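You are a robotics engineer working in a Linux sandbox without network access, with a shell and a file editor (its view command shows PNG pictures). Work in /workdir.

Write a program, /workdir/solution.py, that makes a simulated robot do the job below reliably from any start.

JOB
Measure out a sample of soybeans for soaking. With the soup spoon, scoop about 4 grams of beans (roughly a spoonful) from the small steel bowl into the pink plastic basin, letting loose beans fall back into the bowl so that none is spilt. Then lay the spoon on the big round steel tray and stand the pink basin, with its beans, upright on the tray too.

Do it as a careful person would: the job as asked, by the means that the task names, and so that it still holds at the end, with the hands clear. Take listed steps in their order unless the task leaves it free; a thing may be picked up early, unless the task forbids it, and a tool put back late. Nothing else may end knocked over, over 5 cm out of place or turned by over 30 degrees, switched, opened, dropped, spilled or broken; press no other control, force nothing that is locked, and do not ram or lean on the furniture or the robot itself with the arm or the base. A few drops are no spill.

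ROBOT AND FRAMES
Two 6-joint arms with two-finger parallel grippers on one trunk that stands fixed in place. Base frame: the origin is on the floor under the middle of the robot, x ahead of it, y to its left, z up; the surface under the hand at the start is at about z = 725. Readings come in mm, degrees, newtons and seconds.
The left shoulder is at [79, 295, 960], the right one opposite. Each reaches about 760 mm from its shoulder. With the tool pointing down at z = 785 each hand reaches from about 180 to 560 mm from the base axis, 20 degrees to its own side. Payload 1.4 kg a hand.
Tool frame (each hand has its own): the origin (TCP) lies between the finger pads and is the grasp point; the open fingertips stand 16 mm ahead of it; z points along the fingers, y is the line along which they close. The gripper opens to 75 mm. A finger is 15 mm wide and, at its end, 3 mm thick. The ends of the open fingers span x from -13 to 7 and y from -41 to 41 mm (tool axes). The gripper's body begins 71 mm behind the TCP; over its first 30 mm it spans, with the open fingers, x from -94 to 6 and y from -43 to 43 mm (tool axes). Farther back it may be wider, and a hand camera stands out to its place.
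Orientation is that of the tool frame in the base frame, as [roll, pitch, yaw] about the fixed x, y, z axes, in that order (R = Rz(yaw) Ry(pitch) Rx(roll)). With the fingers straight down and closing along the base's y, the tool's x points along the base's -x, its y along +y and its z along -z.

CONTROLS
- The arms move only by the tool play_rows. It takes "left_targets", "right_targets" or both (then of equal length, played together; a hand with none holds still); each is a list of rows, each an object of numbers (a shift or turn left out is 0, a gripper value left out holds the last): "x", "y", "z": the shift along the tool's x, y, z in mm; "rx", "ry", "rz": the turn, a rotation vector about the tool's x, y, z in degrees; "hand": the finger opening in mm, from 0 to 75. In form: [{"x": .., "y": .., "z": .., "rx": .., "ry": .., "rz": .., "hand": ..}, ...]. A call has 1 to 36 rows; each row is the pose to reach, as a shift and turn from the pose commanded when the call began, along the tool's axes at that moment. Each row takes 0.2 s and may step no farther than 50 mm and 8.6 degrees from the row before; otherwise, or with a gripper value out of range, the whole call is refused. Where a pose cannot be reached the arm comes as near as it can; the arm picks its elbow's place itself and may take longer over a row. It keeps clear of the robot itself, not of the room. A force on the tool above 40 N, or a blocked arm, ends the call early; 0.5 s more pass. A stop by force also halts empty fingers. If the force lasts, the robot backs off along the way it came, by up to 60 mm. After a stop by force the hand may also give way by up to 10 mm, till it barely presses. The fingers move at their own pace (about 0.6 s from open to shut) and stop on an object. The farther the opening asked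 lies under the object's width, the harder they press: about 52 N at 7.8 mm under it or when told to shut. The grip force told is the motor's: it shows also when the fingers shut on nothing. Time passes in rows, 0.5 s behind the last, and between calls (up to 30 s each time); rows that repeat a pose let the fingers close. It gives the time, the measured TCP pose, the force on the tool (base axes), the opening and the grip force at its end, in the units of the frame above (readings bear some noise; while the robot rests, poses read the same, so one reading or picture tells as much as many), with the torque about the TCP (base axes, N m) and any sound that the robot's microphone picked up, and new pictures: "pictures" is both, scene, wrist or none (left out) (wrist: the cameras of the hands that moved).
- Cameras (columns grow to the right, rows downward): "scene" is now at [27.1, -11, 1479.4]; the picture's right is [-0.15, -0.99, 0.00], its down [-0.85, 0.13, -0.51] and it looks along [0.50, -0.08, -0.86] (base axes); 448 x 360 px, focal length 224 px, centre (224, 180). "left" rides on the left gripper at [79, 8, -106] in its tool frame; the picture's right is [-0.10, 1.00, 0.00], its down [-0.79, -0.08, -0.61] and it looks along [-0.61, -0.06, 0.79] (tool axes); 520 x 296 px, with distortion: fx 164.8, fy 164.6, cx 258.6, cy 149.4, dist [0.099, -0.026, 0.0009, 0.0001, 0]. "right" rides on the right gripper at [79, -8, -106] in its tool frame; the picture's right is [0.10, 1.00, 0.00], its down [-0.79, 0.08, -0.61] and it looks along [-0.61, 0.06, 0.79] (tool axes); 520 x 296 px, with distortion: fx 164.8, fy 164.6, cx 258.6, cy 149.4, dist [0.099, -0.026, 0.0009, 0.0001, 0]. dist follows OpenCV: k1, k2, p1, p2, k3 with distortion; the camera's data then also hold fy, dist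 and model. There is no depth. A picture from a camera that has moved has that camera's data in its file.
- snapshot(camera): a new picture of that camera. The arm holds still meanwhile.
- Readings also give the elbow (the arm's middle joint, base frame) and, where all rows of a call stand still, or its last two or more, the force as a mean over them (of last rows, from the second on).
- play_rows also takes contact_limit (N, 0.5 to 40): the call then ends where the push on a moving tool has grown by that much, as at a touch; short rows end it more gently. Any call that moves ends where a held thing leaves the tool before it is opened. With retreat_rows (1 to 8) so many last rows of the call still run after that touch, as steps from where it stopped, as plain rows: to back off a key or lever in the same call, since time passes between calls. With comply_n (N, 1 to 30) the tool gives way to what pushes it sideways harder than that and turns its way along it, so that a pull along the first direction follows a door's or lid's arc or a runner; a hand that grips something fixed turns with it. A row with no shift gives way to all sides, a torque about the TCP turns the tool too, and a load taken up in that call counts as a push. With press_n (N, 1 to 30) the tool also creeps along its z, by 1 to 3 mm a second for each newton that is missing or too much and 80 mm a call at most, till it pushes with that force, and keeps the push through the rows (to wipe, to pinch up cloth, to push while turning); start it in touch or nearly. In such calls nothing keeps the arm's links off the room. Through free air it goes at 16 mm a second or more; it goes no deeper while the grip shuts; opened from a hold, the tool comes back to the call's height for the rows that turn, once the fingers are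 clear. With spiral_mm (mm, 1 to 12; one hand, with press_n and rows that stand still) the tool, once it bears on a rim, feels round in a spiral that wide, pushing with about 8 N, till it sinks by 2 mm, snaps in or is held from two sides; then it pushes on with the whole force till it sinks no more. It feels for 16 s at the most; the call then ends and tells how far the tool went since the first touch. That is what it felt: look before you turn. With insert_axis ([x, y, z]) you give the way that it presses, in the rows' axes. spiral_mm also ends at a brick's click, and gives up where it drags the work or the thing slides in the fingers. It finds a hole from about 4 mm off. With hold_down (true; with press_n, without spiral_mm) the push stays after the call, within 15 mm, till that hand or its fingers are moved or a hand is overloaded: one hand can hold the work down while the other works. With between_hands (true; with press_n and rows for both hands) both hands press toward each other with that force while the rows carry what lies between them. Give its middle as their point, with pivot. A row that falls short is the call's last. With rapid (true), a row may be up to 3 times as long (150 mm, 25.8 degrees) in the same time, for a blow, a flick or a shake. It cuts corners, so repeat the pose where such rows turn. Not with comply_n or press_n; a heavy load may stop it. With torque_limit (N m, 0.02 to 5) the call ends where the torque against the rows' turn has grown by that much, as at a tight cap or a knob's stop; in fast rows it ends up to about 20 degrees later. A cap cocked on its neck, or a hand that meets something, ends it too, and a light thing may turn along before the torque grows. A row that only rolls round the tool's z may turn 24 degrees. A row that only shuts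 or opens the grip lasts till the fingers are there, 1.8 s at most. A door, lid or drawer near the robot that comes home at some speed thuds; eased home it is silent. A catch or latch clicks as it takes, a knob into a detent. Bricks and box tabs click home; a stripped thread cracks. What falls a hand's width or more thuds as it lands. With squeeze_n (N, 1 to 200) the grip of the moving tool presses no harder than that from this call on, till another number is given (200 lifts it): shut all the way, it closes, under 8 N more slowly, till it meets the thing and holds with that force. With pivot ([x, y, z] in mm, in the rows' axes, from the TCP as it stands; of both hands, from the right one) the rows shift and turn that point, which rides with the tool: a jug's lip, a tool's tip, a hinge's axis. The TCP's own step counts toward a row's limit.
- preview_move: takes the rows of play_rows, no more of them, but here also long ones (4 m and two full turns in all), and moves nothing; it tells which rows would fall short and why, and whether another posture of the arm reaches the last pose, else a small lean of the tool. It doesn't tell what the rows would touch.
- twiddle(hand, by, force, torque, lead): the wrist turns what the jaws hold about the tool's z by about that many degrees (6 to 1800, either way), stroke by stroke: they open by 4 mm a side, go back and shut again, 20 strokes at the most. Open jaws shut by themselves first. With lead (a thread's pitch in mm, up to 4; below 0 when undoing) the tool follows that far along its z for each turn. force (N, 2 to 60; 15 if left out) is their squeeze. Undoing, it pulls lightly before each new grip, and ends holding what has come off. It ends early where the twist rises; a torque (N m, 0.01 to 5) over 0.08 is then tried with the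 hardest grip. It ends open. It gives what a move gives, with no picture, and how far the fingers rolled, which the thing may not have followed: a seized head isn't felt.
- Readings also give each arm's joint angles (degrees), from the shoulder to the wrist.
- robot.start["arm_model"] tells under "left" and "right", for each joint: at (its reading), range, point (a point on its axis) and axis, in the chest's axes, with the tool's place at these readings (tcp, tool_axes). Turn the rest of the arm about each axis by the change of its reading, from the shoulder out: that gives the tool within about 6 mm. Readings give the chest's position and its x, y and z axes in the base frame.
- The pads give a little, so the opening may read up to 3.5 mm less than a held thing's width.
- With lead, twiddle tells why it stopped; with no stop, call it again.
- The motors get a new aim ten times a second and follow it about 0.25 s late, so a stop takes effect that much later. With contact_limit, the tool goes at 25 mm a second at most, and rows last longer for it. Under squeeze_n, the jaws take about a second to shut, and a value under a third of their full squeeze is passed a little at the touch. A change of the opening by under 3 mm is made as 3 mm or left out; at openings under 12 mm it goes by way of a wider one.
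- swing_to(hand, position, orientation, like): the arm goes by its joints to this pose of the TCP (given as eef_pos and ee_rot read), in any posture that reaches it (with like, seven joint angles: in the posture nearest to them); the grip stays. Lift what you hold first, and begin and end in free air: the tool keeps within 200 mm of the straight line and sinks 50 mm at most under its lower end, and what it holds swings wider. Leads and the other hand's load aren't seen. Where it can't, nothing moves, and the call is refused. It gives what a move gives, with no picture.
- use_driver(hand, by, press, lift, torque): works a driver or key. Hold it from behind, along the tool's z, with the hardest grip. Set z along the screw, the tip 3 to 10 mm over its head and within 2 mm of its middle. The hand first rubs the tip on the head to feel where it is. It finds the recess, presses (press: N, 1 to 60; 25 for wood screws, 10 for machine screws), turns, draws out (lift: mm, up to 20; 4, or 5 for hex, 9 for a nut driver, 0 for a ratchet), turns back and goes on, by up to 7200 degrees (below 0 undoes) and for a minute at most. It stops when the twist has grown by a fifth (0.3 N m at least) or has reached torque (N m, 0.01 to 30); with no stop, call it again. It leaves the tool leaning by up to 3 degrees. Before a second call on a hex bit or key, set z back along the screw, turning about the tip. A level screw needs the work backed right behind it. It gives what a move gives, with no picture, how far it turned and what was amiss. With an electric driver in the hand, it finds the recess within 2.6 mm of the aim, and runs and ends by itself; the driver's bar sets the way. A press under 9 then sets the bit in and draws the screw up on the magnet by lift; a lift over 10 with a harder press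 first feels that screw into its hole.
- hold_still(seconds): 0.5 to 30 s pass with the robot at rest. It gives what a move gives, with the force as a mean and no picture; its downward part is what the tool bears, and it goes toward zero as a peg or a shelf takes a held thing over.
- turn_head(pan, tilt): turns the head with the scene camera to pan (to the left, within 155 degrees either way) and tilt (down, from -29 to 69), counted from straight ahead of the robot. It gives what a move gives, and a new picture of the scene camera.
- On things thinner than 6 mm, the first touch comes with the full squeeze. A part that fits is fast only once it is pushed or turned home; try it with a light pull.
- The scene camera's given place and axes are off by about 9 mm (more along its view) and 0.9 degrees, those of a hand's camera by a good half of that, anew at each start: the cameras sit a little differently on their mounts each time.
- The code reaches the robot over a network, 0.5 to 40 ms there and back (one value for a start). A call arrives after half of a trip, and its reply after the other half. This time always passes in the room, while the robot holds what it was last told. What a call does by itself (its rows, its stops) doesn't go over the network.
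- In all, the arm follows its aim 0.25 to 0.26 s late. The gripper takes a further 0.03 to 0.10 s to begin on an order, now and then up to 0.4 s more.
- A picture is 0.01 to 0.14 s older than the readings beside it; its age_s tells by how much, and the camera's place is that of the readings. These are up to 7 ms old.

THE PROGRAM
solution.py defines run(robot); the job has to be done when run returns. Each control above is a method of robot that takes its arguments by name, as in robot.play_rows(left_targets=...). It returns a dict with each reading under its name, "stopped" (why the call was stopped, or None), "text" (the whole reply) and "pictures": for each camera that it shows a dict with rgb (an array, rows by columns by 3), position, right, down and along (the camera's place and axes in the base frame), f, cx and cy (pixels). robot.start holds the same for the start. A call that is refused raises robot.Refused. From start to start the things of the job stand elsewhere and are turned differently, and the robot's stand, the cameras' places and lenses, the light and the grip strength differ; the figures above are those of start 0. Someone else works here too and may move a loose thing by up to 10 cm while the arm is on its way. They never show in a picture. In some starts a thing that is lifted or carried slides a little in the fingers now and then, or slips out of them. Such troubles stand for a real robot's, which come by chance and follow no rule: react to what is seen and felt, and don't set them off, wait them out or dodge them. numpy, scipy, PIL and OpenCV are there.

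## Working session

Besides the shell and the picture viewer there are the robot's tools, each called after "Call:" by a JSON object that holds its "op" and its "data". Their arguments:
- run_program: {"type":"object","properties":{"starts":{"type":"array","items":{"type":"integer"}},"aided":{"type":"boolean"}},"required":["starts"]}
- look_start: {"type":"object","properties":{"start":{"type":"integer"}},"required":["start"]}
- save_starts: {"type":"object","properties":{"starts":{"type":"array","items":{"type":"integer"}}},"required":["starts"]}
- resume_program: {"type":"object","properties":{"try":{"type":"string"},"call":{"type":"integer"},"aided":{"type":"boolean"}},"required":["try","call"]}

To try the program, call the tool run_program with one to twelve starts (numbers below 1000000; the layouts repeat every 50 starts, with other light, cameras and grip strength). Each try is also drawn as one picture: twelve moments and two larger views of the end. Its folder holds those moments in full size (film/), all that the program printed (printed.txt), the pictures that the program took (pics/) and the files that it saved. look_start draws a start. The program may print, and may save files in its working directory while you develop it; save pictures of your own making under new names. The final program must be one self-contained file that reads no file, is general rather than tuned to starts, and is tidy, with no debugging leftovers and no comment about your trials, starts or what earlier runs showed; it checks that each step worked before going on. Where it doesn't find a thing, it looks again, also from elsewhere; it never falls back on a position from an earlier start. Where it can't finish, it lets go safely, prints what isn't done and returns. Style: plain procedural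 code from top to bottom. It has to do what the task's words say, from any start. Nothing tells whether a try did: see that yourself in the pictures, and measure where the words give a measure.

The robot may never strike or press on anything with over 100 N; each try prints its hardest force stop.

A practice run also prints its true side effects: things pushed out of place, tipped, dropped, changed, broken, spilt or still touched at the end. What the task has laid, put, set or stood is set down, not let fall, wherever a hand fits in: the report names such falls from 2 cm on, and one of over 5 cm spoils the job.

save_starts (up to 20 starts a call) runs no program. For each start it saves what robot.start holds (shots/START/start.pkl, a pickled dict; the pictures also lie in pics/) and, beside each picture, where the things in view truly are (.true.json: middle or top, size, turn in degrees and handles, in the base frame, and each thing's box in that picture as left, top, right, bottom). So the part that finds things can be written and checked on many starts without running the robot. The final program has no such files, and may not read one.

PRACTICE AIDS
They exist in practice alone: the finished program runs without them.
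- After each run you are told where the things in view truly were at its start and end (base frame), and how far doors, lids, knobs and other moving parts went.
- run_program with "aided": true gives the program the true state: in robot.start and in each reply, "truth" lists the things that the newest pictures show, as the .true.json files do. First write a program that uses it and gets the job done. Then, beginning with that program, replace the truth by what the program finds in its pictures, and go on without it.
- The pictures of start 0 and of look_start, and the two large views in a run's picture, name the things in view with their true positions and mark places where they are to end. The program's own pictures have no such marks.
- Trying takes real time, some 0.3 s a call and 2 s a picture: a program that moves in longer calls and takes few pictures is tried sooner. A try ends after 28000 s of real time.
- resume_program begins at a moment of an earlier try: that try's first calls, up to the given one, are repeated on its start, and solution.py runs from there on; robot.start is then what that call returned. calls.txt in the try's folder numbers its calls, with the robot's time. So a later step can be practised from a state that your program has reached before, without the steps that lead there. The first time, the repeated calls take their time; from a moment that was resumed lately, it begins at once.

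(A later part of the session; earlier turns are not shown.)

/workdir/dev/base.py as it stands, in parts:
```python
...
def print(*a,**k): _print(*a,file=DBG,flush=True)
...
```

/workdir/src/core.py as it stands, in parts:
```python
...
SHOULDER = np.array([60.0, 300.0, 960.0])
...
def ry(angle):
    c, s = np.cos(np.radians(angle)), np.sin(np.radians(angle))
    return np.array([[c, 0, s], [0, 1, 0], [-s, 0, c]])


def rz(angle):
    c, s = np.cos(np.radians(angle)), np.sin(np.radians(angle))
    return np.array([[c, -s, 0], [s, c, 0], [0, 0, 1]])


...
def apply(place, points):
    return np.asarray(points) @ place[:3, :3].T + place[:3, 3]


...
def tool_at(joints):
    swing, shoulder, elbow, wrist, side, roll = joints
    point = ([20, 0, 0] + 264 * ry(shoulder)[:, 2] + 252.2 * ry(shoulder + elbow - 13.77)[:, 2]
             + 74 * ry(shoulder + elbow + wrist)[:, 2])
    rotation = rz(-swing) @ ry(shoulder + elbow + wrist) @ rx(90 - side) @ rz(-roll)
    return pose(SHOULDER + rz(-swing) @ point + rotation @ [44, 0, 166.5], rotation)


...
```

```bash
cd /workdir && sed -n 330,610p src/main.py; cat src/devtail.py; cat dev/build.sh; cat dev/sum.sh
```

```text
        count = beans_in_basin(view)
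        dbg("COUNT", count, f"{beans_in_spoon(view):.1f}")
        if count is not None:
            now.count = count
            return beans_in_spoon(view)
    raise Interrupted("the basin's floor is hidden")


def measure_out():
    """Spoons beans into the basin till the count is right. A spoonful that would be too much goes back into the bowl.

    Beans cling to the spoon after a deep scoop, so it takes a few at a time and suits its depth to the last yield.
    """
    take_spoon()
    travel(counting_pose(-1))
    clinging, depth = count_beans(), 0.0
    for attempt in range(16):
        missing = BEANS_WANTED - now.count
        if missing < (0.9 if attempt < 6 else 1.9):
            break
        take_spoon()
        scoop(depth)
        load = hold_over("bowl")
        taken = load - clinging
        depth = np.clip(depth + np.clip(min(missing, 3.5) - taken, -4, 3), -12, 15)
        if taken > 0.6 and load - clinging / 2 < missing + (1.5 if attempt < 9 else 2.2):
            hold_over("basin")
            tip("basin")
            clinging = count_beans()
        elif taken > 0.6:
            tip("bowl")
            clinging = hold_over("bowl")
        else:
            now.loaded, clinging = False, min(load, clinging)
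    dbg("FINAL", now.count)


# ---------------------------------------------------------------- the tray

def basin_spots(spoon):
    """The best places on the tray for the basin beside a spoon at this pose, and the most room that it has there."""
    tray = now.places["tray"]
    spots = tray + np.concatenate([ring(radius, 0, 18) for radius in (0, 20, 40, 60, 75)])
    off_centre, fingers = flat_distance(spots, tray), spots - 75 * toward(outward(tray))
    gaps = [flat_distance(points[:, None], apply(spoon, skin("spoon"))).min(1) for points in (spots, fingers)]
    rooms = np.minimum.reduce([gaps[0] - BASIN_FLOOR - 10, gaps[1] - 15, 100 - off_centre,
                               135 - flat_distance(fingers, tray), 680 - flat_distance(spots, SHOULDER)])
    best = [k for k in np.argsort(0.05 * off_centre - np.minimum(rooms, 35)) if rooms[k] >= min(rooms.max(), 14)]
    return spots[best], rooms.max()


def spoon_spot():
    """A pose for the held spoon on the tray, with the most room for the hand, the spoon and the basin."""
    tray, grip, best, best_room = now.places["tray"], laying_grip(), None, -10
    for lean in (0, -10, -20):
        for centre in tray + np.concatenate([ring(radius, 0, 18) for radius in (50, 70, 90)]):
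            for turn in range(60, 301, 12):
                spot = pose([*centre[:2], TRAY_FLOOR], rz(outward(centre) + turn) @ rx(lean))
                least = min(25 + 0.6 * lean, grasp_room(spot, grip) + 5)
                if least > best_room:
                    least = min(least, clearance(apply(spot, skin("spoon")), ["table"]), basin_spots(spot)[1])
                if least > best_room:
                    best, best_room = spot, least
    dbg("TRAYSPOT", None if best is None else np.r_[best[:3, 3] - tray, bearing(best[:3, 0])], best_room)
    if best is None:
        raise Interrupted("the tray is out of reach")
    return best


def spoon_on_tray():
    return now.spoon is not None and flat_distance(apply(now.spoon, skin("spoon")), now.places["tray"]).max() < 165


def lay_spoon():
    """Lays the spoon on the tray."""
    for _ in range(8):
        if spoon_on_tray():
            return
        if now.held:
            approach("tray", lambda: travel(raised(spoon_spot() @ laying_grip(), 80)))
            put_spoon(spoon_spot())
            locate_spoon()
        else:
            pick_spoon()
    raise Failed("the spoon does not stay on the tray")


def wall_grip(side, tilt):
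    """The tool's pose astride the basin's wall where it crosses the basin's x axis."""
    height = HEIGHT["basin"] - 17
    return pose([BASIN_FLOOR - 3 + height * np.tan(np.radians(BASIN_SLOPE)), 0, height],
                downward(90 * side, tilt, side * BASIN_SLOPE))


def basin_route(start, grip, height, margin):
    """Poses of the basin at a height from start to above a free place on the tray, around the bowl; or None."""
    first, near = outward(start[:3, 3]), flat_distance(start[:3, 3], SHOULDER)
    others = ["table", "tray", "basin"]
    for goal in basin_spots(now.spoon)[0]:
        turn, farther = outward(goal) - first, flat_distance(goal, SHOULDER) - near
        end = upright(goal, bearing(start[:3, 0]) + turn) @ grip
        if room([raised(end, -4), along_fingers(end, -45), along_fingers(end, -85)], 34, others) < margin:
            continue
        for swerve in sorted(range(-260, 261, 20), key=abs):
            route = []
            for part in np.linspace(0, 1, 25):
                distance = near + part * farther + swerve * min(1, 5 * part, 5 - 5 * part)
                route.append(upright(SHOULDER + distance * toward(first + part * turn),
                                     bearing(start[:3, 0]) + part * turn, TABLE + height))
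            if (clearance([apply(place, skin("basin")) for place in route[2:]], others) > margin + 10
                    and room([place @ grip for place in route], 20, others) > margin):
                return route
    return None


def plan_basin():
    """The basin's pose with its x axis toward the place to pinch, and the grip, for which there is room all the way."""
    centre = now.places["basin"]
    options = [(turn, side, tilt) for turn in range(-90, 91, 15) for side in (1, -1) for tilt in (0, 15, -15)]
    options.sort(key=lambda option: abs(option[0]) + 3 * abs(option[2]))
    for height, margin, count in ((50, 20, 14), (100, 20, 40), (100, 6, len(options))):
        for turn, side, tilt in options[:count]:
            start, grip = upright(centre, outward(centre) + 180 + turn, centre[2]), wall_grip(side, tilt)
            tools = [along_fingers(start @ grip, distance) for distance in (8, -45, -80)]
            if room(tools, 44, ["table", "basin"]) > margin and basin_route(start, grip, height, 12):
                dbg("PINCH", turn, side, tilt, margin)
                return start, grip
    raise Interrupted("there is no room to take the basin")


def pick_basin():
    """One try at lifting the basin by its wall. It leaves the hand empty if the basin is not where it was thought."""
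    approach("basin", lambda: travel(along_fingers(np.matmul(*plan_basin()), -80), opening=44))
    start, grip = plan_basin()
    travel(along_fingers(start @ grip, -80))
    tag("near basin")
    glide([along_fingers(start @ grip, -46)])
    stayed = "basin" in inspect()[1] and flat_distance(now.places["basin"], start[:3, 3]) < 35
    start[:3, 3] = now.places["basin"]
    way = [along_fingers(start @ grip, distance) for distance in (-66, 0)]
    glide([along_fingers(now.aim, -20)])
    if not stayed or room(way, 44, ["table", "basin"]) < 0:
        return
    tag("pinch")
    glide(way, step=10)
    set_fingers(0)
    now.held, now.grip = "basin", grip
    glide([raised(now.aim, 45)], step=8)
    tag("basin lifted")
    inspect()


def under_basin():
    """An upright pose at the level of the held basin's lowest point, and the tool's pose in it."""
    basin = now.aim @ np.linalg.inv(now.grip)
    place = upright(basin[:3, 3], bearing(basin[:3, 0]), apply(basin, skin("basin"))[:, 2].min())
    return place, np.linalg.inv(place) @ now.aim


def carry_basin():
    """Takes the held basin to above its place on the tray, looking on the way how it hangs in the fingers."""
    ways = ((50, 12), (50, 6), (100, 12), (100, 0))
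    route = next(filter(None, (basin_route(*under_basin(), *way) for way in ways)), None)
    if route is None:
        put_basin(under_basin()[0][:3, 3])
        return
    dbg("ROUTE", [p[:3, 3].round().tolist() for p in route[::6]])
    on_tray = route[-1][:3, 3] - now.places["tray"]
    for part in np.array_split(route, 3):
        tag("carry")
        glide([place @ under_basin()[1] for place in part], step=22)
        inspect()
    put_basin(now.places["tray"] + on_tray)


def put_basin(centre):
    """Stands the held basin down at a place under the hand, level if the arm can, and draws the fingers out."""
    place, grip = under_basin()
    spot = upright(centre, bearing(place[:3, 0]), TRAY_FLOOR)
    if room([raised(spot @ now.grip, height) for height in (35, -10)], 20, ["table", "tray"]) > 4:
        grip = now.grip
    tag("stand")
    glide([raised(spot @ grip, 38)], step=10)
    touch_down(spot @ grip)
    now.places["basin"] = spot[:3, 3]
    let_go(34)
    glide([along_fingers(now.aim, -50), along_fingers(now.aim, -85)], step=12)
    tag("stood")
    inspect()


def basin_on_tray():
    return now.held != "basin" and flat_distance(now.places["basin"], now.places["tray"]) < 105


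def stand_basin():
    """Carries the basin to the tray and stands it beside the spoon."""
    for _ in range(10):
        if basin_on_tray():
            return
        if now.held:
            carry_basin()
        else:
            pick_basin()
    raise Failed("the basin does not get onto the tray")


def check_tray():
    """Sees that the spoon and the basin are on the tray, puts back what is not and takes the hand away."""
    for _ in range(3):
        if not now.held:
            locate_spoon()
        lay_spoon()
        stand_basin()
        survey()
        if basin_on_tray():
            return
    raise Failed("the basin does not stay on the tray")


# ---------------------------------------------------------------- the job

def recover(reason):
    """Gets the hand clear after an interruption, finds out what it still holds and looks for the rest."""
    dbg("RECOVER", reason)
    tag("recover")
    if now.held and ("left the tool" in reason or (now.held == "spoon" and read_opening() < 7)):
        let_go(34)
    if now.held == "basin" and find_grip(look("left")) is None:
        let_go(34)
    if now.held == "spoon" and "not seen in the hand" in reason:
        now.grip = swung(scooping_grip(), 45)
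    if now.held != "basin":
        rise(max(TABLE + 130 - now.aim[2, 3], 30))
        unload()
        survey()


def give_up():
    """Sets down what the hand holds and takes the hand away."""
    try:
        if now.held == "spoon":
            unload()
            put_spoon(turning_spot())
        elif now.held == "basin":
            put_basin(under_basin()[0][:3, 3])
        rise(60)
    except (Interrupted, now.robot.Refused) as reason:
        print(f"While letting go: {reason}.")


def run(robot):
    now.robot, now.reading = robot, robot.start
    steps = [("finding the things", survey), ("measuring out the beans", measure_out),
             ("laying the spoon on the tray", lay_spoon), ("standing the basin on the tray", stand_basin),
             ("checking the tray", check_tray)]
    trouble, interruptions = None, 0
    try:
        park()
        while steps:
            try:
                if trouble:
                    recover(trouble)
                    trouble = None
                steps[0][1]()
                steps.pop(0)
            except (Interrupted, robot.Refused) as reason:
                trouble, interruptions = str(reason), interruptions + 1
                if interruptions > 12:
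                    raise Failed(trouble)
    except (Failed, robot.Refused) as reason:
        give_up()
        print(f"Not done: {', '.join(what for what, _ in steps)} ({reason}).")
        return
    verdict = "Done" if abs(now.count - BEANS_WANTED) < 2.1 else "Not done, the amount is off"
    print(f"{verdict}: the basin holds about {now.count * BEAN_MASS:.1f} g and stands on the tray with the spoon.")


import pickle, builtins
np.set_printoptions(precision=1, suppress=True, linewidth=170)
_LOG = []; _DBG = open("dbg.txt", "w"); _TAG = [""]
def dbg(*a): builtins.print(*a, file=_DBG, flush=True)
def tag(t): _TAG[0] = t
class _Proxy:
    def __init__(s, r): s.r = r; s.start = r.start; s.Refused = r.Refused; _LOG.append(("start", None, r.start)); s.truth = {t["name"]: t for t in r.start.get("truth", [])}
    def __getattr__(s, name):
        def call(**k):
            r = getattr(s.r, name)(**k); _LOG.append((_TAG[0], dict(getattr(now, "places", {})), r))
            s.truth.update({t["name"]: t for t in r.get("truth", [])})
            dbg(f"[{len(_LOG)-1}] {name} {_TAG[0]} t={r.get('time_s')} p={r.get('left_eef_pos')} F={r.get('left_wrist_force')} w={r.get('left_grip_width')}" + (f" STOP {r['stopped']}" if r.get("stopped") else ""))
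            if r.get("stopped") or "short" in r.get("text", "") or "sound" in r.get("text", "") or "heard" in r.get("text", ""): dbg("   TEXT", [l for l in r["text"].split("\n") if not l.startswith(("left_", "right_", "chest", "head", "time_s", "left joints"))])
            return r
        return call
_run = run
def run(robot):
    try: _run(_Proxy(robot))
    except Exception:
        import traceback; dbg(traceback.format_exc()); raise
    finally: pickle.dump(_LOG, open("log.pkl", "wb"))
cd /workdir; cat src/core.py src/vision.py src/main.py $1 src/devtail.py > solution.py
for d in "$@"; do echo "== $d $(tail -1 $d/printed.txt | cut -c1-70)"; awk '/^STROKE/{s=1; dep=$4} /^LOAD bowl/{printf "b%s ", $3} /^LOAD basin/{printf "B%s ", $3} /^TIP bowl/{printf "dump "} /^COUNT/{printf "[%.1f+%s] ", $2, $3} /^FINAL/{printf "FINAL %.1f ", $2} /^RECOVER/{printf "<%s> ", substr($0,9,60)} /^SPOT/{printf "relay "} /^GRIP/{printf "g "} /^PINCH/{printf "p "} /play_rows scoop/{if(s){printf "|%.0f| ",dep;s=0}} END{print ""}' $d/dbg.txt | cut -c1-900; done
```

```bash
cd /workdir && ls runs | tail -8; ls runs/029_start138; sed -n 1,140p runs/029_start138/dbg.txt | cut -c1-220
```

```text
028_start114
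028_start133
029_start106
029_start115
029_start129
029_start133
029_start138
029_start146
calls.txt
dbg.txt
film
film.png
log.pkl
pics
printed.txt
solution.py
[1] swing_to  t=1.7 p=[312.6, 242.6, 1000.5] F=[0.9, 0.7, -0.1] w=75.1
[2] swing_to  t=3.1 p=[249.3, 479.8, 960.0] F=[-4.3, -4.7, -1.9] w=75.1
[3] play_rows survey t=3.8 p=[249.9, 480.2, 958.7] F=[-4.2, -4.8, -2.0] w=75.1
   want [250. 480. 960.] off [-0.1  0.2 -1.3]
[4] snapshot survey t=None p=None F=None w=None
   round tray [ 424.1 -120.8  725. ] 0.81 0.79 1.00
   round bowl [489.8 109.  725. ] 0.73 0.75 1.00
   round basin [542.4 290.9 725. ] 0.95 0.88 1.00
[5] play_rows survey t=5.2 p=[250.3, 479.7, 959.3] F=[-0.9, -0.7, -2.5] w=75.1
   want [250. 480. 960.] off [ 0.3 -0.3 -0.7]
[6] snapshot survey t=None p=None F=None w=None
   spoon [344.3 286.7 725.  -23.8] 0.47
[7] play_rows hover t=8.8 p=[363.0, 278.8, 859.6] F=[-0.3, 0.1, 1.7] w=34.0
   want [362.6 278.6 860. ] off [ 0.4  0.2 -0.4]
[8] snapshot hover t=None p=None F=None w=None
   spoon [326.3 278.6 726.9 -29.6] 0.54
GRIP [-10.   0.  16.] 180.0 41.27793713718188
[9] play_rows near t=10.3 p=[320.1, 281.9, 823.0] F=[5.5, 0.4, -1.2] w=34.0
   want [317.6 283.5 821. ] off [ 2.5 -1.6  2. ]
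[10] play_rows near t=11.5 p=[316.1, 283.4, 763.6] F=[0.4, -1.8, 2.6] w=34.0
   want [317.6 283.5 765. ] off [-1.5 -0.1 -1.4]
[11] snapshot near t=None p=None F=None w=None
   confirm [325.5 278.7 724.7 -27.9] 0.70 0.72
[12] play_rows grasp t=12.5 p=[314.3, 283.9, 758.7] F=[-0.9, 0.5, 2.2] w=34.0
   want [316.7 283.4 761. ] off [-2.4  0.5 -2.3]
[13] play_rows grasp t=13.8 p=[315.2, 282.8, 745.9] F=[-1.3, 1.0, 2.5] w=34.0
   want [316.7 283.4 747. ] off [-1.5 -0.6 -1.1]
[14] play_rows grasp t=14.7 p=[315.2, 283.4, 740.6] F=[1.8, -0.6, 2.5] w=34.0
   want [316.7 283.4 740. ] off [-1.5  0.   0.6]
[15] play_rows grasp t=15.7 p=[315.2, 282.8, 740.1] F=[-2.2, 0.5, 11.0] w=34.0
   want [316.7 283.4 733. ] off [-1.5 -0.6  7.1]
[16] play_rows grasp t=17.0 p=[317.2, 284.9, 739.8] F=[-0.9, 0.7, 10.5] w=11.1
[17] play_rows grasp t=18.5 p=[315.1, 285.2, 824.5] F=[-1.1, -0.3, -3.2] w=11.1
   want [316.7 283.4 823. ] off [-1.6  1.8  1.5]
[18] snapshot lifted t=None p=None F=None w=None
[19] play_rows lay t=20.2 p=[334.4, 284.7, 819.4] F=[-1.6, 2.2, 0.6] w=11.1
   want [335.  283.7 821. ] off [-0.6  1.  -1.6]
[20] play_rows lay t=22.0 p=[332.8, 283.6, 758.6] F=[0.4, 0.6, 3.0] w=11.1
   want [335.  283.7 761. ] off [-2.2 -0.1 -2.4]
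[21] play_rows lay t=23.3 p=[331.0, 284.7, 745.3] F=[-1.8, 0.1, 2.1] w=11.1
   want [335.  283.7 747. ] off [-4.   1.  -1.7]
[22] play_rows lay t=24.2 p=[331.8, 283.8, 740.7] F=[1.1, 0.7, 2.3] w=11.1
   want [335.  283.7 740. ] off [-3.2  0.1  0.7]
[23] play_rows lay t=25.2 p=[331.9, 285.3, 740.0] F=[-4.1, -1.0, 10.0] w=10.7
   want [335.  283.7 733. ] off [-3.1  1.6  7. ]
[24] play_rows lay t=26.9 p=[331.4, 284.8, 740.8] F=[-0.5, 0.6, 0.9] w=30.0
[25] play_rows lay t=28.3 p=[338.3, 283.0, 816.7] F=[-0.6, 0.1, -2.2] w=30.0
   want [335.  283.7 813. ] off [ 3.3 -0.7  3.7]
SPOT [340. 275. 725.] -59.99999999999999
[26] play_rows hover t=34.0 p=[299.3, 343.8, 832.5] F=[3.1, 1.9, -2.5] w=34.0
   want [300.1 344.1 833.3] off [-0.8 -0.3 -0.8]
[27] snapshot hover t=None p=None F=None w=None
   spoon [326.3 276.4 723.4 -60.7] 0.68
GRIP [-25.    0.   18.9] 0.0 35.632745982485915
[28] play_rows near t=35.5 p=[314.7, 297.3, 823.2] F=[2.1, 4.5, -1.6] w=34.0
   want [314.1 298.2 823.9] off [ 0.6 -0.9 -0.7]
[29] play_rows near t=36.6 p=[311.4, 298.6, 766.2] F=[-0.7, -1.2, 3.5] w=34.0
   want [314.1 298.2 767.9] off [-2.7  0.4 -1.7]
[30] snapshot near t=None p=None F=None w=None
   round basin [516.6 273.3 716.9] 0.24 0.70 0.26
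   confirm [330.8 274.2 719.  -59.9] 0.73 1.00
[31] play_rows grasp t=37.8 p=[314.8, 295.6, 761.5] F=[-1.3, 1.3, 3.5] w=34.0
   want [318.3 295.8 763.9] off [-3.5 -0.2 -2.4]
[32] play_rows grasp t=39.1 p=[319.1, 297.0, 749.1] F=[-2.5, -0.9, 2.7] w=34.0
   want [318.3 295.8 749.9] off [ 0.8  1.2 -0.8]
[33] play_rows grasp t=40.0 p=[319.2, 297.6, 741.6] F=[-1.9, -1.1, 3.9] w=34.0
   want [318.3 295.8 742.9] off [ 0.9  1.8 -1.3]
[34] play_rows grasp t=41.0 p=[318.4, 295.6, 736.1] F=[-0.5, 1.5, 6.0] w=34.0
   want [318.3 295.8 735.9] off [ 0.1 -0.2  0.2]
[35] play_rows grasp t=41.9 p=[318.4, 295.6, 735.6] F=[-4.4, 1.0, 12.4] w=34.0
   want [318.3 295.8 728.9] off [ 0.1 -0.2  6.7]
[36] play_rows grasp t=43.2 p=[318.5, 295.2, 735.6] F=[-3.0, 1.3, 8.8] w=11.1
[37] play_rows grasp t=44.8 p=[318.1, 295.8, 820.2] F=[2.2, -0.1, -3.0] w=12.2
   want [318.3 295.8 818.9] off [-0.2  0.   1.3]
[38] snapshot lifted t=None p=None F=None w=None
   grip [-3.   4.4 -0.4] [-0.  -4.5  2.9] 0.16 0.85
   grip [-2.1  4.2  0.2] [ 0.  -5.   2.7] 0.20 0.85
   grip [3.2 5.3 0. ] [0.  1.3 0.8] 0.13 0.90
   grip [-5.5 -3.8 -0.9] [ 0.  19.7 -1.5] 0.48 0.70
   grip [ 5.1 -1.8 -2.5] [ 0.   9.3 -1. ] 0.60 0.73
   grip [ 6.5 -1.4 -2.9] [-0.  -5.8 -1.2] 0.60 0.73
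   grip [ 3.3 -1.5 -1.3] [  0.  -19.9  -1.3] 0.58 0.71
RECOVER the spoon has swung in the fingers
[39] play_rows recover t=46.1 p=[317.9, 296.1, 856.0] F=[-0.1, -0.4, -3.9] w=10.4
   want [318.3 295.8 855. ] off [-0.4  0.3  1. ]
[40] play_rows survey t=49.5 p=[247.6, 479.3, 959.4] F=[-4.2, -5.5, -2.6] w=10.4
   want [250. 480. 960.] off [-2.4 -0.7 -0.6]
[41] snapshot survey t=None p=None F=None w=None
   round tray [ 424.1 -120.7  725. ] 0.81 0.80 1.00
   round bowl [489.8 109.  725. ] 0.73 0.75 1.00
   round basin [542.  290.7 725. ] 0.94 0.88 1.00
[42] play_rows lay t=55.6 p=[326.0, 384.3, 843.2] F=[0.7, 2.5, 14.9] w=10.4
   want [313.7 388.2 823.9] off [12.3 -3.9 19.3]
[43] play_rows lay t=57.3 p=[344.2, 379.4, 853.5] F=[-0.5, 0.3, 2.1] w=10.4 STOP stopped in row 6 (left hand): the arm was blocked (forearm on something outside); the commanded pose is now the measured one
   TEXT ['the left forearm leant on something, up to 47 N', 'hardest press of base, trunk or arm so far: 47 N', 'stops so far: 1', 'stopped in row 6 (left hand): the arm was blocked (forearm on something outside); the co
RECOVER stopped in row 6 (left hand): the arm was blocked (forearm on something outside); the commanded pose is now the measured one
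[44] play_rows survey t=63.4 p=[247.9, 479.6, 950.9] F=[-0.7, 0.0, 0.2] w=10.4
   want [250. 480. 960.] off [-2.1 -0.4 -9.1]
[45] snapshot survey t=None p=None F=None w=None
   round tray [ 424.4 -120.6  725. ] 0.81 0.79 1.00
   round bowl [489.7 109.  725. ] 0.73 0.75 1.00
   round basin [542.2 290.9 725. ] 0.95 0.88 1.00
[46] play_rows lay t=69.5 p=[322.9, 383.8, 838.5] F=[0.8, -0.1, -0.7] w=10.4 STOP stopped in row 25 (left hand): the arm was blocked (forearm on something outside); the commanded pose is now the measured one
   TEXT ['the left forearm leant on something, up to 13 N', 'hardest press of base, trunk or arm so far: 47 N', 'stops so far: 2', 'stopped in row 25 (left hand): the arm was blocked (forearm on something outside); the c
RECOVER stopped in row 25 (left hand): the arm was blocked (forearm on something outside); the commanded pose is now the measured one
[47] play_rows recover t=70.5 p=[322.2, 382.2, 866.2] F=[2.1, 0.8, -2.8] w=10.4
   want [322.9 383.8 868.5] off [-0.7 -1.6 -2.3]
[48] play_rows survey t=75.8 p=[249.2, 480.2, 960.1] F=[-4.2, -3.8, -2.2] w=10.4
   want [250. 480. 960.] off [-0.8  0.2  0.1]
[49] snapshot survey t=None p=None F=None w=None
   round tray [ 424.1 -120.8  725. ] 0.81 0.79 1.00
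   round bowl [489.5 108.9 725. ] 0.74 0.75 1.00
   round basin [542.2 290.8 725. ] 0.95 0.88 1.00
[50] play_rows lay t=81.9 p=[325.2, 383.9, 842.3] F=[2.2, 1.2, 15.3] w=10.4
   want [313.7 388.2 823.9] off [11.5 -4.3 18.4]
[51] play_rows lay t=83.7 p=[344.3, 378.7, 853.3] F=[0.7, 1.1, 2.7] w=10.4 STOP stopped in row 6 (left hand): the arm was blocked (forearm on something outside); the commanded pose is now the measured one
   TEXT ['the left forearm leant on something, up to 47 N', 'hardest press of base, trunk or arm so far: 47 N', 'stops so far: 3', 'stopped in row 6 (left hand): the arm was blocked (forearm on something outside); the co
RECOVER stopped in row 6 (left hand): the arm was blocked (forearm on something outside); the commanded pose is now the measured one
[52] play_rows survey t=89.8 p=[245.1, 481.6, 948.2] F=[-1.4, -1.2, -0.4] w=10.4
   want [250. 480. 960.] off [ -4.9   1.6 -11.8]
[53] snapshot survey t=None p=None F=None w=None
   round tray [ 424.1 -120.6  725. ] 0.81 0.79 1.00
   round bowl [489.7 109.1 725. ] 0.74 0.75 1.00
   round basin [542.1 290.9 725. ] 0.95 0.88 1.00
[54] play_rows lay t=96.0 p=[328.9, 384.4, 842.5] F=[3.3, 0.4, 16.0] w=10.4
   want [313.7 388.2 823.9] off [15.2 -3.8 18.6]
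[55] play_rows lay t=97.7 p=[346.9, 378.9, 853.0] F=[-1.2, 0.4, 1.9] w=10.4 STOP stopped in row 6 (left hand): the arm was blocked (forearm on something outside); the commanded pose is now the measured one
   TEXT ['the left forearm leant on something, up to 47 N', 'hardest press of base, trunk or arm so far: 47 N', 'stops so far: 4', 'stopped in row 6 (left hand): the arm was blocked (forearm on something outside); the co
RECOVER stopped in row 6 (left hand): the arm was blocked (forearm on something outside); the commanded pose is now the measured one
[56] play_rows survey t=103.4 p=[245.2, 480.6, 951.0] F=[-3.4, -3.7, -2.3] w=10.4
   want [250. 480. 960.] off [-4.8  0.6 -9. ]
[57] snapshot survey t=None p=None F=None w=None
   round tray [ 424.2 -120.6  725. ] 0.81 0.79 1.00
   round bowl [489.8 109.  725. ] 0.73 0.75 1.00
   round basin [542.4 290.8 725. ] 0.95 0.88 1.00
[58] play_rows lay t=109.6 p=[323.4, 384.6, 839.1] F=[-0.4, 0.3, 0.4] w=10.4 STOP stopped in row 25 (left hand): the force on the tool passed its limit at 40 N (the readings are from after the stop); the commanded pose i
   TEXT ['the left forearm leant on something, up to 14 N', 'hardest press of base, trunk or arm so far: 47 N', 'stops so far: 5, the hardest at 40 N', 'stopped in row 25 (left hand): the force on the tool passed its lim
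RECOVER stopped in row 25 (left hand): the force on the tool passed its limit at 40 N (the readings are from after the stop); the commanded pose is now the measured one
[59] play_rows recover t=110.5 p=[319.6, 385.4, 867.4] F=[2.3, -0.8, -3.4] w=10.4
   want [323.4 384.6 869.1] off [-3.8  0.8 -1.7]
```

```bash
cd /workdir && cat runs/029_start138/printed.txt | tail -20; python3 - <<'E'
import pickle, numpy as np
L=pickle.load(open('runs/029_start138/log.pkl','rb'))
for i in range(38,48):
    t,pl,r=L[i]
    print(i,t,r.get('left_eef_pos'),r.get('left_ee_rot'),r.get('left_joint angles'),r.get('left_elbow'),r.get('stopped'))
print(L[42][2]['text']); print(L[43][2]['text'])
for t in L[0][2]['truth']: print(t)
E
```

```text
While letting go: stopped in row 2 (left hand): the arm was blocked; the commanded pose is now the measured one.
Not done: measuring out the beans, laying the spoon on the tray, standing the basin on the tray, checking the tray (stopped in row 4 (left hand): the arm was blocked; the commanded pose is now the measured one).
38 lifted None None None None None
39 recover [317.9, 296.1, 856.0] [-180.0, -30.0, -59.8] [-27.2, 3.1, 0.0, 143.5, 31.6, 60.0, 93.5] [90.0, 316.1, 1223.9] None
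40 survey [247.6, 479.3, 959.4] [179.9, -10.2, -145.0] [-41.7, 16.2, 0.0, 93.3, 80.6, 91.3, -6.6] [130.0, 361.9, 1212.9] None
41 survey None None None None None
42 lay [326.0, 384.3, 843.2] [163.9, -83.0, 107.1] [17.6, 63.5, 0.0, 107.7, 78.5, 160.3, -17.3] [304.0, 221.9, 1077.9] None
43 lay [344.2, 379.4, 853.5] [-115.6, -81.6, 27.3] [17.5, 67.1, 0.0, 101.5, 90.6, 160.3, -17.8] [311.0, 221.0, 1062.9] stopped in row 6 (left hand): the arm was blocked (forearm on something outside); the commanded pose is now the measured one
44 survey [247.9, 479.6, 950.9] [-179.0, -8.6, -144.7] [-42.5, 15.2, 0.0, 96.1, 77.4, 90.0, -7.1] [126.1, 360.1, 1214.9] None
45 survey None None None None None
46 lay [322.9, 383.8, 838.5] [138.1, -78.9, 133.5] [17.7, 62.4, 0.0, 108.3, 74.9, 159.6, -15.5] [302.0, 223.1, 1082.0] stopped in row 25 (left hand): the arm was blocked (forearm on something outside); the commanded pose is now the measured one
47 recover [322.2, 382.2, 866.2] [137.9, -78.9, 133.4] [18.2, 57.1, 0.0, 110.7, 78.3, 159.4, -15.1] [289.0, 224.9, 1104.1] None
time_s: 55.6
left_eef_pos: [326.0, 384.3, 843.2]
left_ee_rot: [163.9, -83.0, 107.1]
left_wrist_force: [0.7, 2.5, 14.9]
left_moment: [0.11, 0.42, 0.04]
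left_grip_width: 10.4
left_gripper_force: 51.1
left_joint angles: [17.6, 63.5, 0.0, 107.7, 78.5, 160.3, -17.3]
left_elbow: [304.0, 221.9, 1077.9]
right_eef_pos: [231.1, -451.6, 998.8]
right_ee_rot: [-179.6, 0.1, 149.7]
right_wrist_force: [1.5, -2.0, -0.1]
right_moment: [-0.08, -0.02, -0.06]
right_grip_width: 75.1
right_gripper_force: 0.0
right_joint angles: [-39.4, -0.1, 0.0, 100.4, 79.5, 90.4, -9.2]
right_elbow: [75.0, -312.0, 1223.9]
left joints allow a turn about the tool's z of: [100.0, -140.0]
the left forearm leant on something, up to 20 N
chest position: [-0.1, 0.0, 959.9]
chest axes: [[1.0, 0.0, 0.0001], [0.0, 1.0, 0.0001], [-0.0001, -0.0001, 1.0]]
head pan, tilt: [6.1, 60.4]
time_s: 57.3
left_eef_pos: [344.2, 379.4, 853.5]
left_ee_rot: [-115.6, -81.6, 27.3]
left_wrist_force: [-0.5, 0.3, 2.1]
left_moment: [0.02, 0.06, -0.03]
left_grip_width: 10.4
left_gripper_force: 51.0
left_joint angles: [17.5, 67.1, 0.0, 101.5, 90.6, 160.3, -17.8]
left_elbow: [311.0, 221.0, 1062.9]
right_eef_pos: [231.3, -451.9, 998.8]
right_ee_rot: [-179.5, 0.2, 149.7]
right_wrist_force: [1.1, 0.0, -0.3]
right_moment: [-0.05, 0.04, 0.0]
right_grip_width: 75.1
right_gripper_force: 0.1
right_joint angles: [-39.4, -0.1, 0.0, 100.4, 79.5, 90.5, -9.2]
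right_elbow: [75.0, -312.0, 1223.9]
left joints allow a turn about the tool's z of: [90.0, 0.0]
the left forearm leant on something, up to 47 N
chest position: [-0.0, 0.1, 959.9]
chest axes: [[1.0, 0.0, 0.0], [0.0, 1.0, 0.0], [0.0, 0.0, 1.0]]
head pan, tilt: [6.1, 60.4]
hardest press of base, trunk or arm so far: 47 N
stops so far: 1
stopped in row 6 (left hand): the arm was blocked (forearm on something outside); the commanded pose is now the measured one
{'name': 'soup spoon', 'centre': [324.0, 277.0, 731.0], 'size': [40.0, 135.0, 13.0], 'yaw': 62.0, 'tilt': 0, 'foot_top_z': [725.0, 738.0]}
{'name': 'steel bowl', 'centre': [470.0, 100.0, 755.0], 'size': [120.0, 120.0, 61.0], 'yaw': 90.0, 'tilt': 0, 'foot_top_z': [725.0, 786.0]}
{'name': 'plastic basin', 'centre': [525.0, 280.0, 751.0], 'size': [140.0, 140.0, 51.0], 'yaw': 78.0, 'tilt': 0, 'foot_top_z': [725.0, 776.0]}
{'name': 'round tray', 'centre': [410.0, -128.0, 735.0], 'size': [340.0, 340.0, 20.0], 'yaw': 90.0, 'tilt': 0, 'foot_top_z': [725.0, 745.0]}
```

```bash
cd /workdir && cat > dev/t30.py <<'E'
import pickle, glob, numpy as np
exec(open('src/core.py').read())
rows=[]
for d in sorted(glob.glob('runs/02[3-9]_*')):
    try: L=pickle.load(open(d+'/log.pkl','rb'))
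    except Exception: continue
    for i,(t,pl,r) in enumerate(L):
        if r.get('left_joint angles') is None: continue
        j=np.delete(r['left_joint angles'],2)
        T=tool_at(j); c=apply(T,[-44,0,-166.5])
        w=SHOULDER+rz(-j[0])@(np.array([20,0,0])+264*ry(j[1])[:,2]+252.2*ry(j[1]+j[2]-13.77)[:,2])
        rows.append((c[2],w[2],d[5:],i,t,'leant' in r['text'],j[1]+j[2]+j[3],j[4]))
rows.sort(key=lambda r:r[0])
for r in [r for r in rows if '029_start138' not in r[2]][:15]: print(np.round(r[:2]),r[2:])
print()
rows.sort(key=lambda r:r[1])
for r in [r for r in rows if '029_start138' not in r[2]][:15]: print(np.round(r[:2]),r[2:])
print()
for r in [r for r in rows if r[5]][:30]: print(np.round(r[:2]),r[2:])
E
python3 -W ignore dev/t30.py; ls runs/029_start138/film
```

```text
[852. 919.] ('026_start22', 59, 'lay', False, np.float64(155.0), np.float64(135.3))
[852. 858.] ('027_start109', 60, 'at basin', False, np.float64(93.99999999999999), np.float64(34.3))
[853. 927.] ('027_start138', 46, 'grasp', False, np.float64(178.49999999999997), np.float64(58.0))
[853. 927.] ('027_start138', 45, 'grasp', False, np.float64(179.29999999999998), np.float64(58.1))
[854. 928.] ('027_start146', 509, 'lay', False, np.float64(181.6), np.float64(55.8))
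[854. 923.] ('029_start129', 97, 'lay', False, np.float64(158.5), np.float64(117.2))
[854. 928.] ('029_start129', 45, 'grasp', False, np.float64(174.7), np.float64(57.9))
[854. 923.] ('029_start129', 98, 'lay', False, np.float64(157.6), np.float64(117.0))
[854. 921.] ('026_start22', 58, 'lay', False, np.float64(154.79999999999998), np.float64(134.2))
[855. 922.] ('026_start22', 60, 'lay', False, np.float64(154.6), np.float64(135.4))
[855. 928.] ('024_start0', 36, 'grasp', False, np.float64(190.79999999999998), np.float64(59.4))
[855. 929.] ('027_start146', 508, 'lay', False, np.float64(181.7), np.float64(55.9))
[856. 929.] ('026_start17', 51, 'grasp', False, np.float64(182.8), np.float64(58.1))
[856. 925.] ('029_start129', 96, 'lay', False, np.float64(159.1), np.float64(116.6))
[856. 929.] ('024_start0', 35, 'grasp', False, np.float64(191.4), np.float64(60.1))

[852. 858.] ('027_start109', 60, 'at basin', False, np.float64(93.99999999999999), np.float64(34.3))
[861. 859.] ('029_start129', 60, 'tip', False, np.float64(88.1), np.float64(22.1))
[861. 859.] ('029_start129', 61, 'tip', False, np.float64(88.1), np.float64(22.1))
[881. 883.] ('028_start133', 82, 'at bowl', False, np.float64(91.7), np.float64(32.9))
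[890. 884.] ('028_start106', 143, 'at bowl', False, np.float64(84.89999999999999), np.float64(23.5))
[885. 886.] ('027_start133', 209, 'at bowl', False, np.float64(90.89999999999999), np.float64(37.8))
[885. 887.] ('028_start133', 121, 'at bowl', False, np.float64(91.29999999999998), np.float64(32.6))
[891. 887.] ('028_start106', 78, 'at bowl', False, np.float64(86.89999999999999), np.float64(29.4))
[889. 888.] ('027_start142', 74, 'at basin', False, np.float64(88.99999999999999), np.float64(30.7))
[892. 889.] ('028_start106', 130, 'at bowl', False, np.float64(87.3), np.float64(30.0))
[888. 890.] ('027_start133', 427, 'at bowl', False, np.float64(91.4), np.float64(30.4))
[893. 891.] ('028_start106', 117, 'at bowl', False, np.float64(88.4), np.float64(30.2))
[878. 891.] ('027_start114', 60, 'at basin', False, np.float64(100.30000000000001), np.float64(15.9))
[878. 891.] ('027_start114', 61, 'at basin', False, np.float64(100.30000000000001), np.float64(15.9))
[893. 891.] ('028_start106', 169, 'at bowl', False, np.float64(88.89999999999999), np.float64(36.3))

[820. 834.] ('029_start138', 51, 'lay', True, np.float64(259.29999999999995), np.float64(160.3))
[820. 834.] ('029_start138', 63, 'lay', True, np.float64(259.20000000000005), np.float64(160.2))
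[820. 834.] ('029_start138', 71, 'lay', True, np.float64(259.2), np.float64(160.3))
[821. 834.] ('029_start138', 43, 'lay', True, np.float64(259.2), np.float64(160.3))
[820. 835.] ('029_start138', 55, 'lay', True, np.float64(258.5), np.float64(160.5))
[820. 835.] ('029_start138', 83, 'lay', True, np.float64(258.59999999999997), np.float64(160.1))
[821. 835.] ('029_start138', 75, 'lay', True, np.float64(258.6), np.float64(160.5))
[821. 835.] ('029_start138', 79, 'lay', True, np.float64(258.5), np.float64(160.1))
[821. 842.] ('029_start138', 86, 'survey', True, np.float64(253.10000000000002), np.float64(168.8))
[821. 842.] ('029_start138', 87, 'lay', True, np.float64(252.8), np.float64(168.1))
[819. 844.] ('029_start138', 78, 'lay', True, np.float64(250.3), np.float64(159.7))
[819. 844.] ('029_start138', 70, 'lay', True, np.float64(250.5), np.float64(160.1))
[819. 844.] ('029_start138', 74, 'lay', True, np.float64(249.9), np.float64(160.3))
[819. 844.] ('029_start138', 62, 'lay', True, np.float64(250.00000000000003), np.float64(160.1))
[818. 845.] ('029_start138', 54, 'lay', True, np.float64(249.3), np.float64(160.4))
[819. 845.] ('029_start138', 42, 'lay', True, np.float64(249.7), np.float64(160.3))
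[818. 845.] ('029_start138', 82, 'lay', True, np.float64(248.8), np.float64(159.8))
[819. 845.] ('029_start138', 50, 'lay', True, np.float64(249.09999999999997), np.float64(160.2))
[820. 850.] ('029_start138', 58, 'lay', True, np.float64(245.60000000000002), np.float64(159.8))
[820. 850.] ('029_start138', 46, 'lay', True, np.float64(245.6), np.float64(159.6))
[819. 850.] ('029_start138', 66, 'lay', True, np.float64(245.3), np.float64(159.9))
00_0s.png
01_10s.png
02_34s.png
03_49s.png
04_63s.png
05_82s.png
06_96s.png
07_116s.png
08_130s.png
09_150s.png
10_183s.png
11_194s.png
```

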